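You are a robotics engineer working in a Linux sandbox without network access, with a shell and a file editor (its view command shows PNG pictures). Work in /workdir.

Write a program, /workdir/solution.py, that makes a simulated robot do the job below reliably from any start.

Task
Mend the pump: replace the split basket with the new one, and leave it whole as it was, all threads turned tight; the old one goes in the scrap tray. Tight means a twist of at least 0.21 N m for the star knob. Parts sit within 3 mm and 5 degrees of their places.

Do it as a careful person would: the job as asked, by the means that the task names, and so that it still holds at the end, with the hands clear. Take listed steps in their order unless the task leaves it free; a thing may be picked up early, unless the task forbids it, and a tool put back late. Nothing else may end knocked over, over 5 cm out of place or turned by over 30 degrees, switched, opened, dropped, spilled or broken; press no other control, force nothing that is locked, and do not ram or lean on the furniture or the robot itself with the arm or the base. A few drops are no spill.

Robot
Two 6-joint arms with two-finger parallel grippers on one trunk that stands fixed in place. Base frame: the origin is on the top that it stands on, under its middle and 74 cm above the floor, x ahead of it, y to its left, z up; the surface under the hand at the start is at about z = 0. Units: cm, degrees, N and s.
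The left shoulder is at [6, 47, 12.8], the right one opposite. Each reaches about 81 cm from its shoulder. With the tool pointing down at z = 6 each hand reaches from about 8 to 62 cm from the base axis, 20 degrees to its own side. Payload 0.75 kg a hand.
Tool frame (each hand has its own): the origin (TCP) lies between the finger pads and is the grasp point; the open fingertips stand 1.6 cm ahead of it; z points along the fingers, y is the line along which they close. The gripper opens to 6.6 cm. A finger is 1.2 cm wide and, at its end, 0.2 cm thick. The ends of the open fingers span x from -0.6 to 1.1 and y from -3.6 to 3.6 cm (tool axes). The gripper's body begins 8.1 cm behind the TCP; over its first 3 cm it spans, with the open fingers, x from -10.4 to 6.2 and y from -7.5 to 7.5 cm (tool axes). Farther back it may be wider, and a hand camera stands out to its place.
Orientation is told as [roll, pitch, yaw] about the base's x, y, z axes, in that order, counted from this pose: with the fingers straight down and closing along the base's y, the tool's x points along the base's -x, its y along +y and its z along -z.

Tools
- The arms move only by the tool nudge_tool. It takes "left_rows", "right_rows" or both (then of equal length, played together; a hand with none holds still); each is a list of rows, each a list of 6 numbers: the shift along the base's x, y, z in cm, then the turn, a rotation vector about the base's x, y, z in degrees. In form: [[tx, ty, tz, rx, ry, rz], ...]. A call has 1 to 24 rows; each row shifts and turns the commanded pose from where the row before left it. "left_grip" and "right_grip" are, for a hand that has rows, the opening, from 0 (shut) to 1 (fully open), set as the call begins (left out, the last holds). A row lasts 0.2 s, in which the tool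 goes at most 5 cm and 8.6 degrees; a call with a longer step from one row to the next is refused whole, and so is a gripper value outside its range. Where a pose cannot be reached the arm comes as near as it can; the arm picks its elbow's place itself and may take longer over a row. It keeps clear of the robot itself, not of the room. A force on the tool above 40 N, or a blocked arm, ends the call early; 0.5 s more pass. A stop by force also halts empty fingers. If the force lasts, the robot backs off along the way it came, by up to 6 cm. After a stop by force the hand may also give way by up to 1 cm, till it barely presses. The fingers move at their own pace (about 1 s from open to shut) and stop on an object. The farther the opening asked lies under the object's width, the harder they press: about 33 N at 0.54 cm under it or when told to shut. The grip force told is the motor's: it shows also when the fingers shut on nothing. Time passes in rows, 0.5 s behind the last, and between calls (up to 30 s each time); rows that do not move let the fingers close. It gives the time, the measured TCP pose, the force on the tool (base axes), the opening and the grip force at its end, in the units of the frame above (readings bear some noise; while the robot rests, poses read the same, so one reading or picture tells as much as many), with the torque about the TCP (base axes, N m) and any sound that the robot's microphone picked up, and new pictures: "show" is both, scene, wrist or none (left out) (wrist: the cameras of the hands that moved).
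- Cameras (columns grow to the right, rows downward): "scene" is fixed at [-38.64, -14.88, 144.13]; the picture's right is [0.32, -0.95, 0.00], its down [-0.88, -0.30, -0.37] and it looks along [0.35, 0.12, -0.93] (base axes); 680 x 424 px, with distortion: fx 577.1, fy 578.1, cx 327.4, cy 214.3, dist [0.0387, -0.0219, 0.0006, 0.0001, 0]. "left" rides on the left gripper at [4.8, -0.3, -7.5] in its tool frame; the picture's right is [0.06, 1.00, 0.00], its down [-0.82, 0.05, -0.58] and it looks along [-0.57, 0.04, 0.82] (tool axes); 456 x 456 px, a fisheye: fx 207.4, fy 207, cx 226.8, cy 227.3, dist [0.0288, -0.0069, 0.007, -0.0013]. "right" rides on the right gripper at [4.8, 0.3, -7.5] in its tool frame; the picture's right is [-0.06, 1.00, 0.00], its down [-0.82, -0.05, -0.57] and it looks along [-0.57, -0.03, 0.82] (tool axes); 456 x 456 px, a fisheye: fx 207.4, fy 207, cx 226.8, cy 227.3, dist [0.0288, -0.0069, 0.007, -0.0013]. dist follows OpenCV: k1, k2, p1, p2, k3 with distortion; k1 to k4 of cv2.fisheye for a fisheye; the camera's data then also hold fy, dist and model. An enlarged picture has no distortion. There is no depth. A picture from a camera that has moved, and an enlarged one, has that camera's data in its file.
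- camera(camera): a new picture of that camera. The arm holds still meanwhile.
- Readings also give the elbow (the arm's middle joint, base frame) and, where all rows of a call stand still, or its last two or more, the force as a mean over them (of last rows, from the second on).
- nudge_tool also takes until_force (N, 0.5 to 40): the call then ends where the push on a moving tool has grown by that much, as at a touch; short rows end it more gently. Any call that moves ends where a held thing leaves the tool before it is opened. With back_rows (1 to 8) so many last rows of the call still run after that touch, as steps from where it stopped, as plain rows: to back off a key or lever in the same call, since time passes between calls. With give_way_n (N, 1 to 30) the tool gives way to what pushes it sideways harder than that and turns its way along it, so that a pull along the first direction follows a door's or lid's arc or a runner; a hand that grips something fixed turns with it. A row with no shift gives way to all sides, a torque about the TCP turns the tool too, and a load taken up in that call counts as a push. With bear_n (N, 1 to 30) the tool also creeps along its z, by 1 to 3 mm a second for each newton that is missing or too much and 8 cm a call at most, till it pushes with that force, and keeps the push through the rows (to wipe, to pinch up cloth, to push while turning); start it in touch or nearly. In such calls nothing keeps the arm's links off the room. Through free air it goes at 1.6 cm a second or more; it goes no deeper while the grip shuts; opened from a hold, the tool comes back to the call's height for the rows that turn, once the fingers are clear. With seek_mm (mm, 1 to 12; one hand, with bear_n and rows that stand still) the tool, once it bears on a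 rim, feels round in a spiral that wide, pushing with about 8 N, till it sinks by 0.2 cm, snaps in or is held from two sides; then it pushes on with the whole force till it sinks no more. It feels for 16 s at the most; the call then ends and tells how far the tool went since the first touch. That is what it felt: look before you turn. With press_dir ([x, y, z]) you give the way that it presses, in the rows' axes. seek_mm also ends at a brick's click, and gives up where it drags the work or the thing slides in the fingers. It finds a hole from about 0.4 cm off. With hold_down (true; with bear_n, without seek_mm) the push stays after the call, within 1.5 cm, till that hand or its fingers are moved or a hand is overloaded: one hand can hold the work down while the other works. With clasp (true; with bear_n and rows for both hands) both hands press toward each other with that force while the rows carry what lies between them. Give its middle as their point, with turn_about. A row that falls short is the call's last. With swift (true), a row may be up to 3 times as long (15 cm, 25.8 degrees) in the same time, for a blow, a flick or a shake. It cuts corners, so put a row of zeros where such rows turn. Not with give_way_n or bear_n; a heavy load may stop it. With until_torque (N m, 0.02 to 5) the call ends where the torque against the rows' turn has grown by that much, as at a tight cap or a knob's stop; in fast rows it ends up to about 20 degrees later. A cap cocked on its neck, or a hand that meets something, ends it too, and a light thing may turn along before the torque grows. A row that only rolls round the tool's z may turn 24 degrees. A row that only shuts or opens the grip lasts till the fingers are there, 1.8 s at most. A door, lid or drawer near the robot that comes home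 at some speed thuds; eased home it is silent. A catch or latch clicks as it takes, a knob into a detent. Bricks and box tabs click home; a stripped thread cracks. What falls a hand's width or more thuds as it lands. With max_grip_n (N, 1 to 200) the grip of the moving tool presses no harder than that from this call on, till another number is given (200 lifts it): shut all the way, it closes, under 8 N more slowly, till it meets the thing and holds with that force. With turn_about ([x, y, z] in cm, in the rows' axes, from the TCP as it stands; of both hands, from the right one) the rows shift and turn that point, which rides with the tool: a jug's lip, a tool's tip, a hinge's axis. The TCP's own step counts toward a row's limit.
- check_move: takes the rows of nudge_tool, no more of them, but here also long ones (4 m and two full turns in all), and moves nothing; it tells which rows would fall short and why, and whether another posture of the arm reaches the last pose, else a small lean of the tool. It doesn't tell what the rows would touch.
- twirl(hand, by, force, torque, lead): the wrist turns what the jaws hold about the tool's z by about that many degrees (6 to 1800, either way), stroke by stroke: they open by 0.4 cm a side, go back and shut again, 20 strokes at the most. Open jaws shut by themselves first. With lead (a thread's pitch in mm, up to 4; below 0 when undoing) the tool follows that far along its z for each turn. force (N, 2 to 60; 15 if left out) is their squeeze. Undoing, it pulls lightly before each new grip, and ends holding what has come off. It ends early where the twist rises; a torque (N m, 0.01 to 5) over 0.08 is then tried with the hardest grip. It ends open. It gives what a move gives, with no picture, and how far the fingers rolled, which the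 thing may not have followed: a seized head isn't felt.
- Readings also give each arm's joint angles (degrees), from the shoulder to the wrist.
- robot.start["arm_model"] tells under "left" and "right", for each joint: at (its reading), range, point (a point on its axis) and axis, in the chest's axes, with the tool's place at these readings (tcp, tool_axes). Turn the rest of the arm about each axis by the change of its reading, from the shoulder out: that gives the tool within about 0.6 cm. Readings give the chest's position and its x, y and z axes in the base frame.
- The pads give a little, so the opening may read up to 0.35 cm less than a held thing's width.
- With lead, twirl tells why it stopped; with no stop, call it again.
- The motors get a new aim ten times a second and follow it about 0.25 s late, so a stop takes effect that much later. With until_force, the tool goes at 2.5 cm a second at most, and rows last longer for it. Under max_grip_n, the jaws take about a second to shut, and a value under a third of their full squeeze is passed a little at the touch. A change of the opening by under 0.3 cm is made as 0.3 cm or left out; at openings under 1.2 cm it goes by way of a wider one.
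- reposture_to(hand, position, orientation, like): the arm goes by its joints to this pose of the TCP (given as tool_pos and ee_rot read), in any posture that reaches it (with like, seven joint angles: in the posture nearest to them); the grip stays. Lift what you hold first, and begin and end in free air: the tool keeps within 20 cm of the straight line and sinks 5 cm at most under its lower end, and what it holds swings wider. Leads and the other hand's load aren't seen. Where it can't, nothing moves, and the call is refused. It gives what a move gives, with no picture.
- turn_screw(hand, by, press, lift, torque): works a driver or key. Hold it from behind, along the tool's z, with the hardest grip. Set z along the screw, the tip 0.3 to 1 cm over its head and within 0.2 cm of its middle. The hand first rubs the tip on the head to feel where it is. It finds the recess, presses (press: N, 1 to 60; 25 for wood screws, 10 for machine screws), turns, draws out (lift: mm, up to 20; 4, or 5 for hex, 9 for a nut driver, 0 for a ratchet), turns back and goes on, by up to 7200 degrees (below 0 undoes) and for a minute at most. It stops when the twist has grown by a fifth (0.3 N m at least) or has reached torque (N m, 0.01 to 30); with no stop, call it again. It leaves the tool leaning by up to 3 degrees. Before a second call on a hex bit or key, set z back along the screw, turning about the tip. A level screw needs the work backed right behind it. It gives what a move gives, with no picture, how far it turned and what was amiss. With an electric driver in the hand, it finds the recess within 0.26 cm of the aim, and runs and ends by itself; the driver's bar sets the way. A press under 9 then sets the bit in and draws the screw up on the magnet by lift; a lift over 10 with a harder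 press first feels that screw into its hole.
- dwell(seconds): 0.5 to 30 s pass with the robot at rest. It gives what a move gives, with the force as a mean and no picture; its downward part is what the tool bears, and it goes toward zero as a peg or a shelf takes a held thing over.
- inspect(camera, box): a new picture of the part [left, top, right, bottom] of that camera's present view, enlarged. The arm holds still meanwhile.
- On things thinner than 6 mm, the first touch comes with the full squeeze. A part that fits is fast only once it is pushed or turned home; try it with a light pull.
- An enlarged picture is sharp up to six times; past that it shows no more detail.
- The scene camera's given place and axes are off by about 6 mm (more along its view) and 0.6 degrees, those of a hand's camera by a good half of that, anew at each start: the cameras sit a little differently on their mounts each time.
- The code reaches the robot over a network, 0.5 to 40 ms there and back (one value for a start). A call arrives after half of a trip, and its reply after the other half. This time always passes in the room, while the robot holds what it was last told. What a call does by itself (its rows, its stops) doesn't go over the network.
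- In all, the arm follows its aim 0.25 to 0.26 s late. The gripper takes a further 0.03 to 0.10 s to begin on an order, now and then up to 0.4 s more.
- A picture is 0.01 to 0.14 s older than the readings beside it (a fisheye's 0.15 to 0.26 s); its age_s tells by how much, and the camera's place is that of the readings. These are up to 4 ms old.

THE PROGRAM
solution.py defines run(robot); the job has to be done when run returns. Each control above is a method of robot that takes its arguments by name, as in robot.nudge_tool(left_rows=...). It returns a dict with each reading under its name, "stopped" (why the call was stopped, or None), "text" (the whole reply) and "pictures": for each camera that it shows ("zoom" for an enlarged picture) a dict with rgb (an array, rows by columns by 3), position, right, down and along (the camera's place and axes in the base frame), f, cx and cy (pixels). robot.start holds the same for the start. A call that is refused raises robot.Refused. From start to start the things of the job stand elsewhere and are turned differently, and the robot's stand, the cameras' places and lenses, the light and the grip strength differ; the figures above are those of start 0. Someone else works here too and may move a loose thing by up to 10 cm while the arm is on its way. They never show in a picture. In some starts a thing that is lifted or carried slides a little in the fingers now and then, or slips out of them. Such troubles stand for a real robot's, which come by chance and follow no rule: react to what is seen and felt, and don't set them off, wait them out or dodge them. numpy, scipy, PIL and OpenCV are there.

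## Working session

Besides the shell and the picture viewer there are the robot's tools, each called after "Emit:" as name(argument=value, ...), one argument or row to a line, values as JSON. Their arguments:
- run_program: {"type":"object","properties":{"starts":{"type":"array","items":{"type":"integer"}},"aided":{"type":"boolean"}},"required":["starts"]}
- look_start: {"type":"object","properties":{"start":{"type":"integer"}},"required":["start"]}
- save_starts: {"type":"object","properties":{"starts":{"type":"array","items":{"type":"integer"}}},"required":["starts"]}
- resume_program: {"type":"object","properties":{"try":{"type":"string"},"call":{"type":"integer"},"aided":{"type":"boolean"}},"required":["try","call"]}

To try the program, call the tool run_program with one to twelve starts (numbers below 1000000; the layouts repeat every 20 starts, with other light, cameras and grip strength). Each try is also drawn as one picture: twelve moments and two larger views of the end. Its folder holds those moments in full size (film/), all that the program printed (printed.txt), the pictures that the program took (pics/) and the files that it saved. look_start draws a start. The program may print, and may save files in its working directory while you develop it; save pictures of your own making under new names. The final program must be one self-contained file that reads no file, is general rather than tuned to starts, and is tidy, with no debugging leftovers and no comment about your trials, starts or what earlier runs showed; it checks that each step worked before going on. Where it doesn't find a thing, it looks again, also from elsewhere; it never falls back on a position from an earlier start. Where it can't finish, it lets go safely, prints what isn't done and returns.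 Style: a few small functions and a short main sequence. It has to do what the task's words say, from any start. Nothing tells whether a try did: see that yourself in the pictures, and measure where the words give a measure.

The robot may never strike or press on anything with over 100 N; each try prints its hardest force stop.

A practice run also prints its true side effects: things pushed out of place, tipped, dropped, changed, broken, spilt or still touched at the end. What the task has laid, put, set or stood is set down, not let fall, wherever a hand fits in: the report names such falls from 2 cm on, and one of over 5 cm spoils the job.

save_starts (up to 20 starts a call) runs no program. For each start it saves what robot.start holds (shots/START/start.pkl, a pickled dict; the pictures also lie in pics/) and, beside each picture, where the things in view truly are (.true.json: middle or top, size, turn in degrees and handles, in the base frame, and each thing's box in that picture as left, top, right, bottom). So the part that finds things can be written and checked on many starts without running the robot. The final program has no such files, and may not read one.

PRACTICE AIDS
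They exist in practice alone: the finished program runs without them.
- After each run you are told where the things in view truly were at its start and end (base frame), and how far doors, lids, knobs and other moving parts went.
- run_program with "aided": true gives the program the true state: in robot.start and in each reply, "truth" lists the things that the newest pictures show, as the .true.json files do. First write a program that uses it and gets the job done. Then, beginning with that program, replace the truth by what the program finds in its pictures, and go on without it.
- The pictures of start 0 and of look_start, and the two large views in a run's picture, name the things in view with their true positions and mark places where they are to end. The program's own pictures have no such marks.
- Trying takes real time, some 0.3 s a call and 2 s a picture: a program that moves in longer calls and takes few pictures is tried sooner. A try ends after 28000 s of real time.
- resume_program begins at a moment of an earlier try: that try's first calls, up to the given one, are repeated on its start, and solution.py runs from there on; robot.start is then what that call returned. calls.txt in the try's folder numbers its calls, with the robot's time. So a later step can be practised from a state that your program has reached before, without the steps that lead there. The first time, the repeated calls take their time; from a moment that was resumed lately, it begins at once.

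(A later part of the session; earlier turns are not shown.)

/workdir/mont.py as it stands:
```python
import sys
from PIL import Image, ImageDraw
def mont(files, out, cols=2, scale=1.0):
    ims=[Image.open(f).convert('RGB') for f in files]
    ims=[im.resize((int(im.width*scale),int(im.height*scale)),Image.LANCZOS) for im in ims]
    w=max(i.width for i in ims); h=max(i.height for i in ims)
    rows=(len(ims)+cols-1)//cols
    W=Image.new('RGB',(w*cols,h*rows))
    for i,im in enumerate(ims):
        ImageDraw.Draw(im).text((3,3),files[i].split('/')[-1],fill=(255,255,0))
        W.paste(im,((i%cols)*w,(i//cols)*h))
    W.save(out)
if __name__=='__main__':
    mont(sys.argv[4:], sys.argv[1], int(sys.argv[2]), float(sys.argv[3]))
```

View /workdir/pics/m.png

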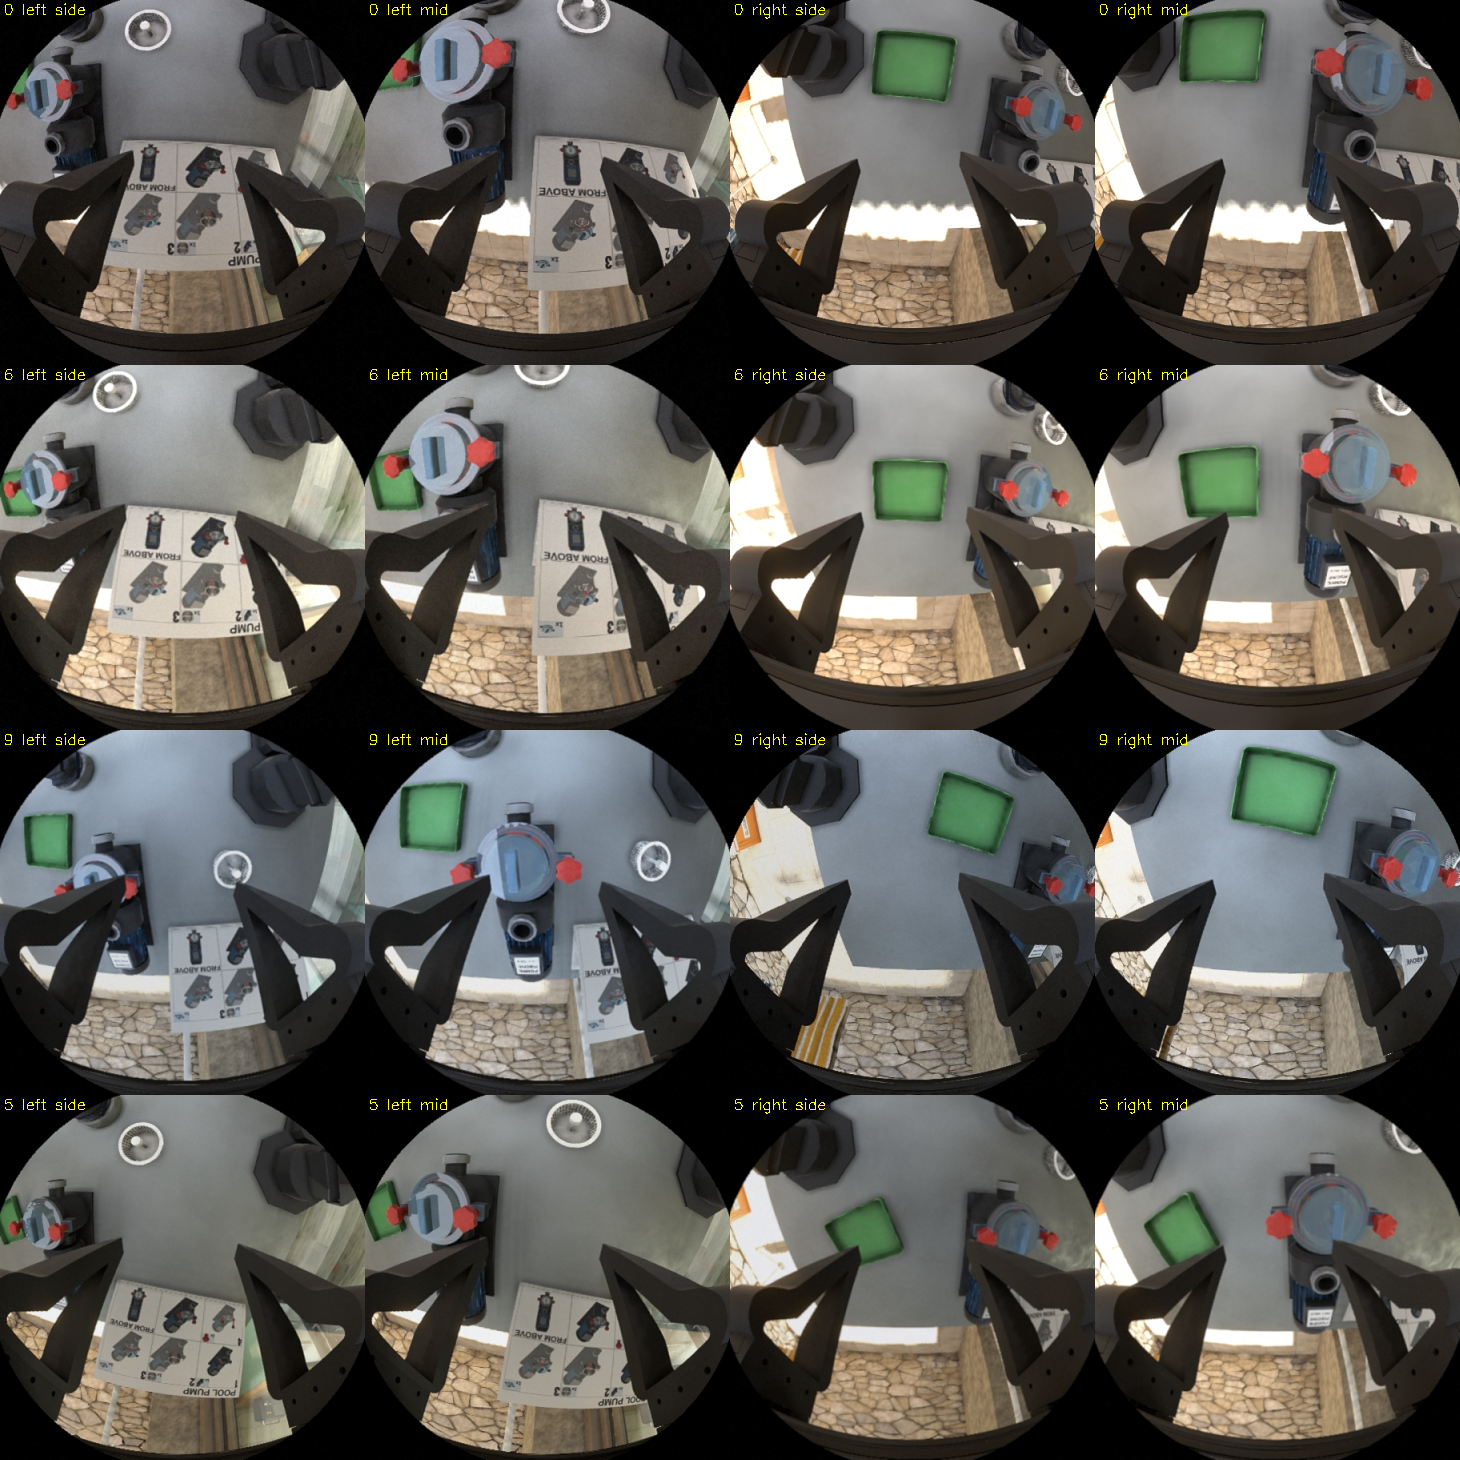

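```bash
cd /workdir; python3 mont.py pics/m.png 2 1 runs/019_start6/film/04_6s.png runs/019_start6/film/05_13s.png runs/019_start5/film/08_18s.png runs/019_start0/film/11_21s.png; python3 - <<'E'
import pickle
for k in (1,2):
    r=pickle.load(open(f'/workdir/runs/019_start6/cm{k}.pkl','rb')); print({a:b for a,b in r.items() if a!='pictures'})
E
```

```text
{'stopped': None, 'text': 'every row is in reach', 'every row is in reach': '', 'truth': [{'name': 'new basket', 'centre': [5.0, 11.5, 4.0], 'size': [8.8, 8.8, 8.0], 'yaw': 180.0, 'tilt': 0, 'foot_top_z': [0.0, 8.0]}, {'name': 'strainer lid', 'centre': [21.0, -1.0, 14.4], 'size': [16.0, 11.4, 5.2], 'yaw': -90.0, 'tilt': 0, 'foot_top_z': [11.8, 17.0]}, {'name': 'star knob', 'centre': [21.0, 5.8, 15.1], 'size': [2.9, 3.4, 3.6], 'yaw': -90.0, 'tilt': 0, 'foot_top_z': [13.3, 16.9]}, {'name': 'star knob', 'centre': [21.0, -7.8, 15.1], 'size': [2.9, 3.4, 3.6], 'yaw': -90.0, 'tilt': 0, 'foot_top_z': [13.3, 16.9]}, {'name': 'poolpump scrap', 'top': [25.5, -24.5, 0.4], 'size': [16.4, 14.4], 'yaw': -93.0}, {'name': 'pool pump', 'centre': [31.4, -1.0, 7.3], 'size': [16.0, 38.4, 14.6], 'yaw': -90.0, 'tilt': 0, 'foot_top_z': [0.0, 14.6]}, {'name': 'scrap tray', 'centre': [25.5, -24.5, 1.4], 'size': [17.0, 15.0, 2.8], 'yaw': -93.0, 'tilt': 0, 'foot_top_z': [0.0, 2.8]}, {'name': 'pool pump leaflet', 'centre': [42.7, 33.3, 13.3], 'size': [42.0, 19.3, 26.5], 'yaw': -93.0, 'tilt': 0, 'foot_top_z': [0.0, 26.5]}]}
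{'stopped': None, 'text': 'left hand would fall short: row 1, 2 (row 1: joint 5 at its end (1 is at the shoulder); short by 3.1 cm and 0.0 degrees; no clear posture reaches the last pose from here)', 'left hand would fall short': 'row 1, 2 (row 1: joint 5 at its end (1 is at the shoulder); short by 3.1 cm and 0.0 degrees; no clear posture reaches the last pose from here)', 'truth': [{'name': 'new basket', 'centre': [5.0, 11.5, 4.0], 'size': [8.8, 8.8, 8.0], 'yaw': 180.0, 'tilt': 0, 'foot_top_z': [0.0, 8.0]}, {'name': 'strainer lid', 'centre': [21.0, -1.0, 14.4], 'size': [16.0, 11.4, 5.2], 'yaw': -90.0, 'tilt': 0, 'foot_top_z': [11.8, 17.0]}, {'name': 'star knob', 'centre': [21.0, 5.8, 15.1], 'size': [2.9, 3.4, 3.6], 'yaw': -90.0, 'tilt': 0, 'foot_top_z': [13.3, 16.9]}, {'name': 'star knob', 'centre': [21.0, -7.8, 15.1], 'size': [2.9, 3.4, 3.6], 'yaw': -90.0, 'tilt': 0, 'foot_top_z': [13.3, 16.9]}, {'name': 'poolpump scrap', 'top': [25.5, -24.5, 0.4], 'size': [16.4, 14.4], 'yaw': -93.0}, {'name': 'pool pump', 'centre': [31.4, -1.0, 7.3], 'size': [16.0, 38.4, 14.6], 'yaw': -90.0, 'tilt': 0, 'foot_top_z': [0.0, 14.6]}, {'name': 'scrap tray', 'centre': [25.5, -24.5, 1.4], 'size': [17.0, 15.0, 2.8], 'yaw': -93.0, 'tilt': 0, 'foot_top_z': [0.0, 2.8]}, {'name': 'pool pump leaflet', 'centre': [42.7, 33.3, 13.3], 'size': [42.0, 19.3, 26.5], 'yaw': -93.0, 'tilt': 0, 'foot_top_z': [0.0, 26.5]}]}Traceback (most recent call last):
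  File "/workdir/mont.py", line 14, in <module>
    mont(sys.argv[4:], sys.argv[1], int(sys.argv[2]), float(sys.argv[3]))
    ~~~~^^^^^^^^^^^^^^^^^^^^^^^^^^^^^^^^^^^^^^^^^^^^^^^^^^^^^^^^^^^^^^^^^
  File "/workdir/mont.py", line 4, in mont
    ims=[Image.open(f).convert('RGB') for f in files]
         ~~~~~~~~~~^^^
    fp = builtins.open(filename, "rb")
FileNotFoundError: [Errno 2] No such file or directory: 'runs/019_start5/film/08_18s.png'
```

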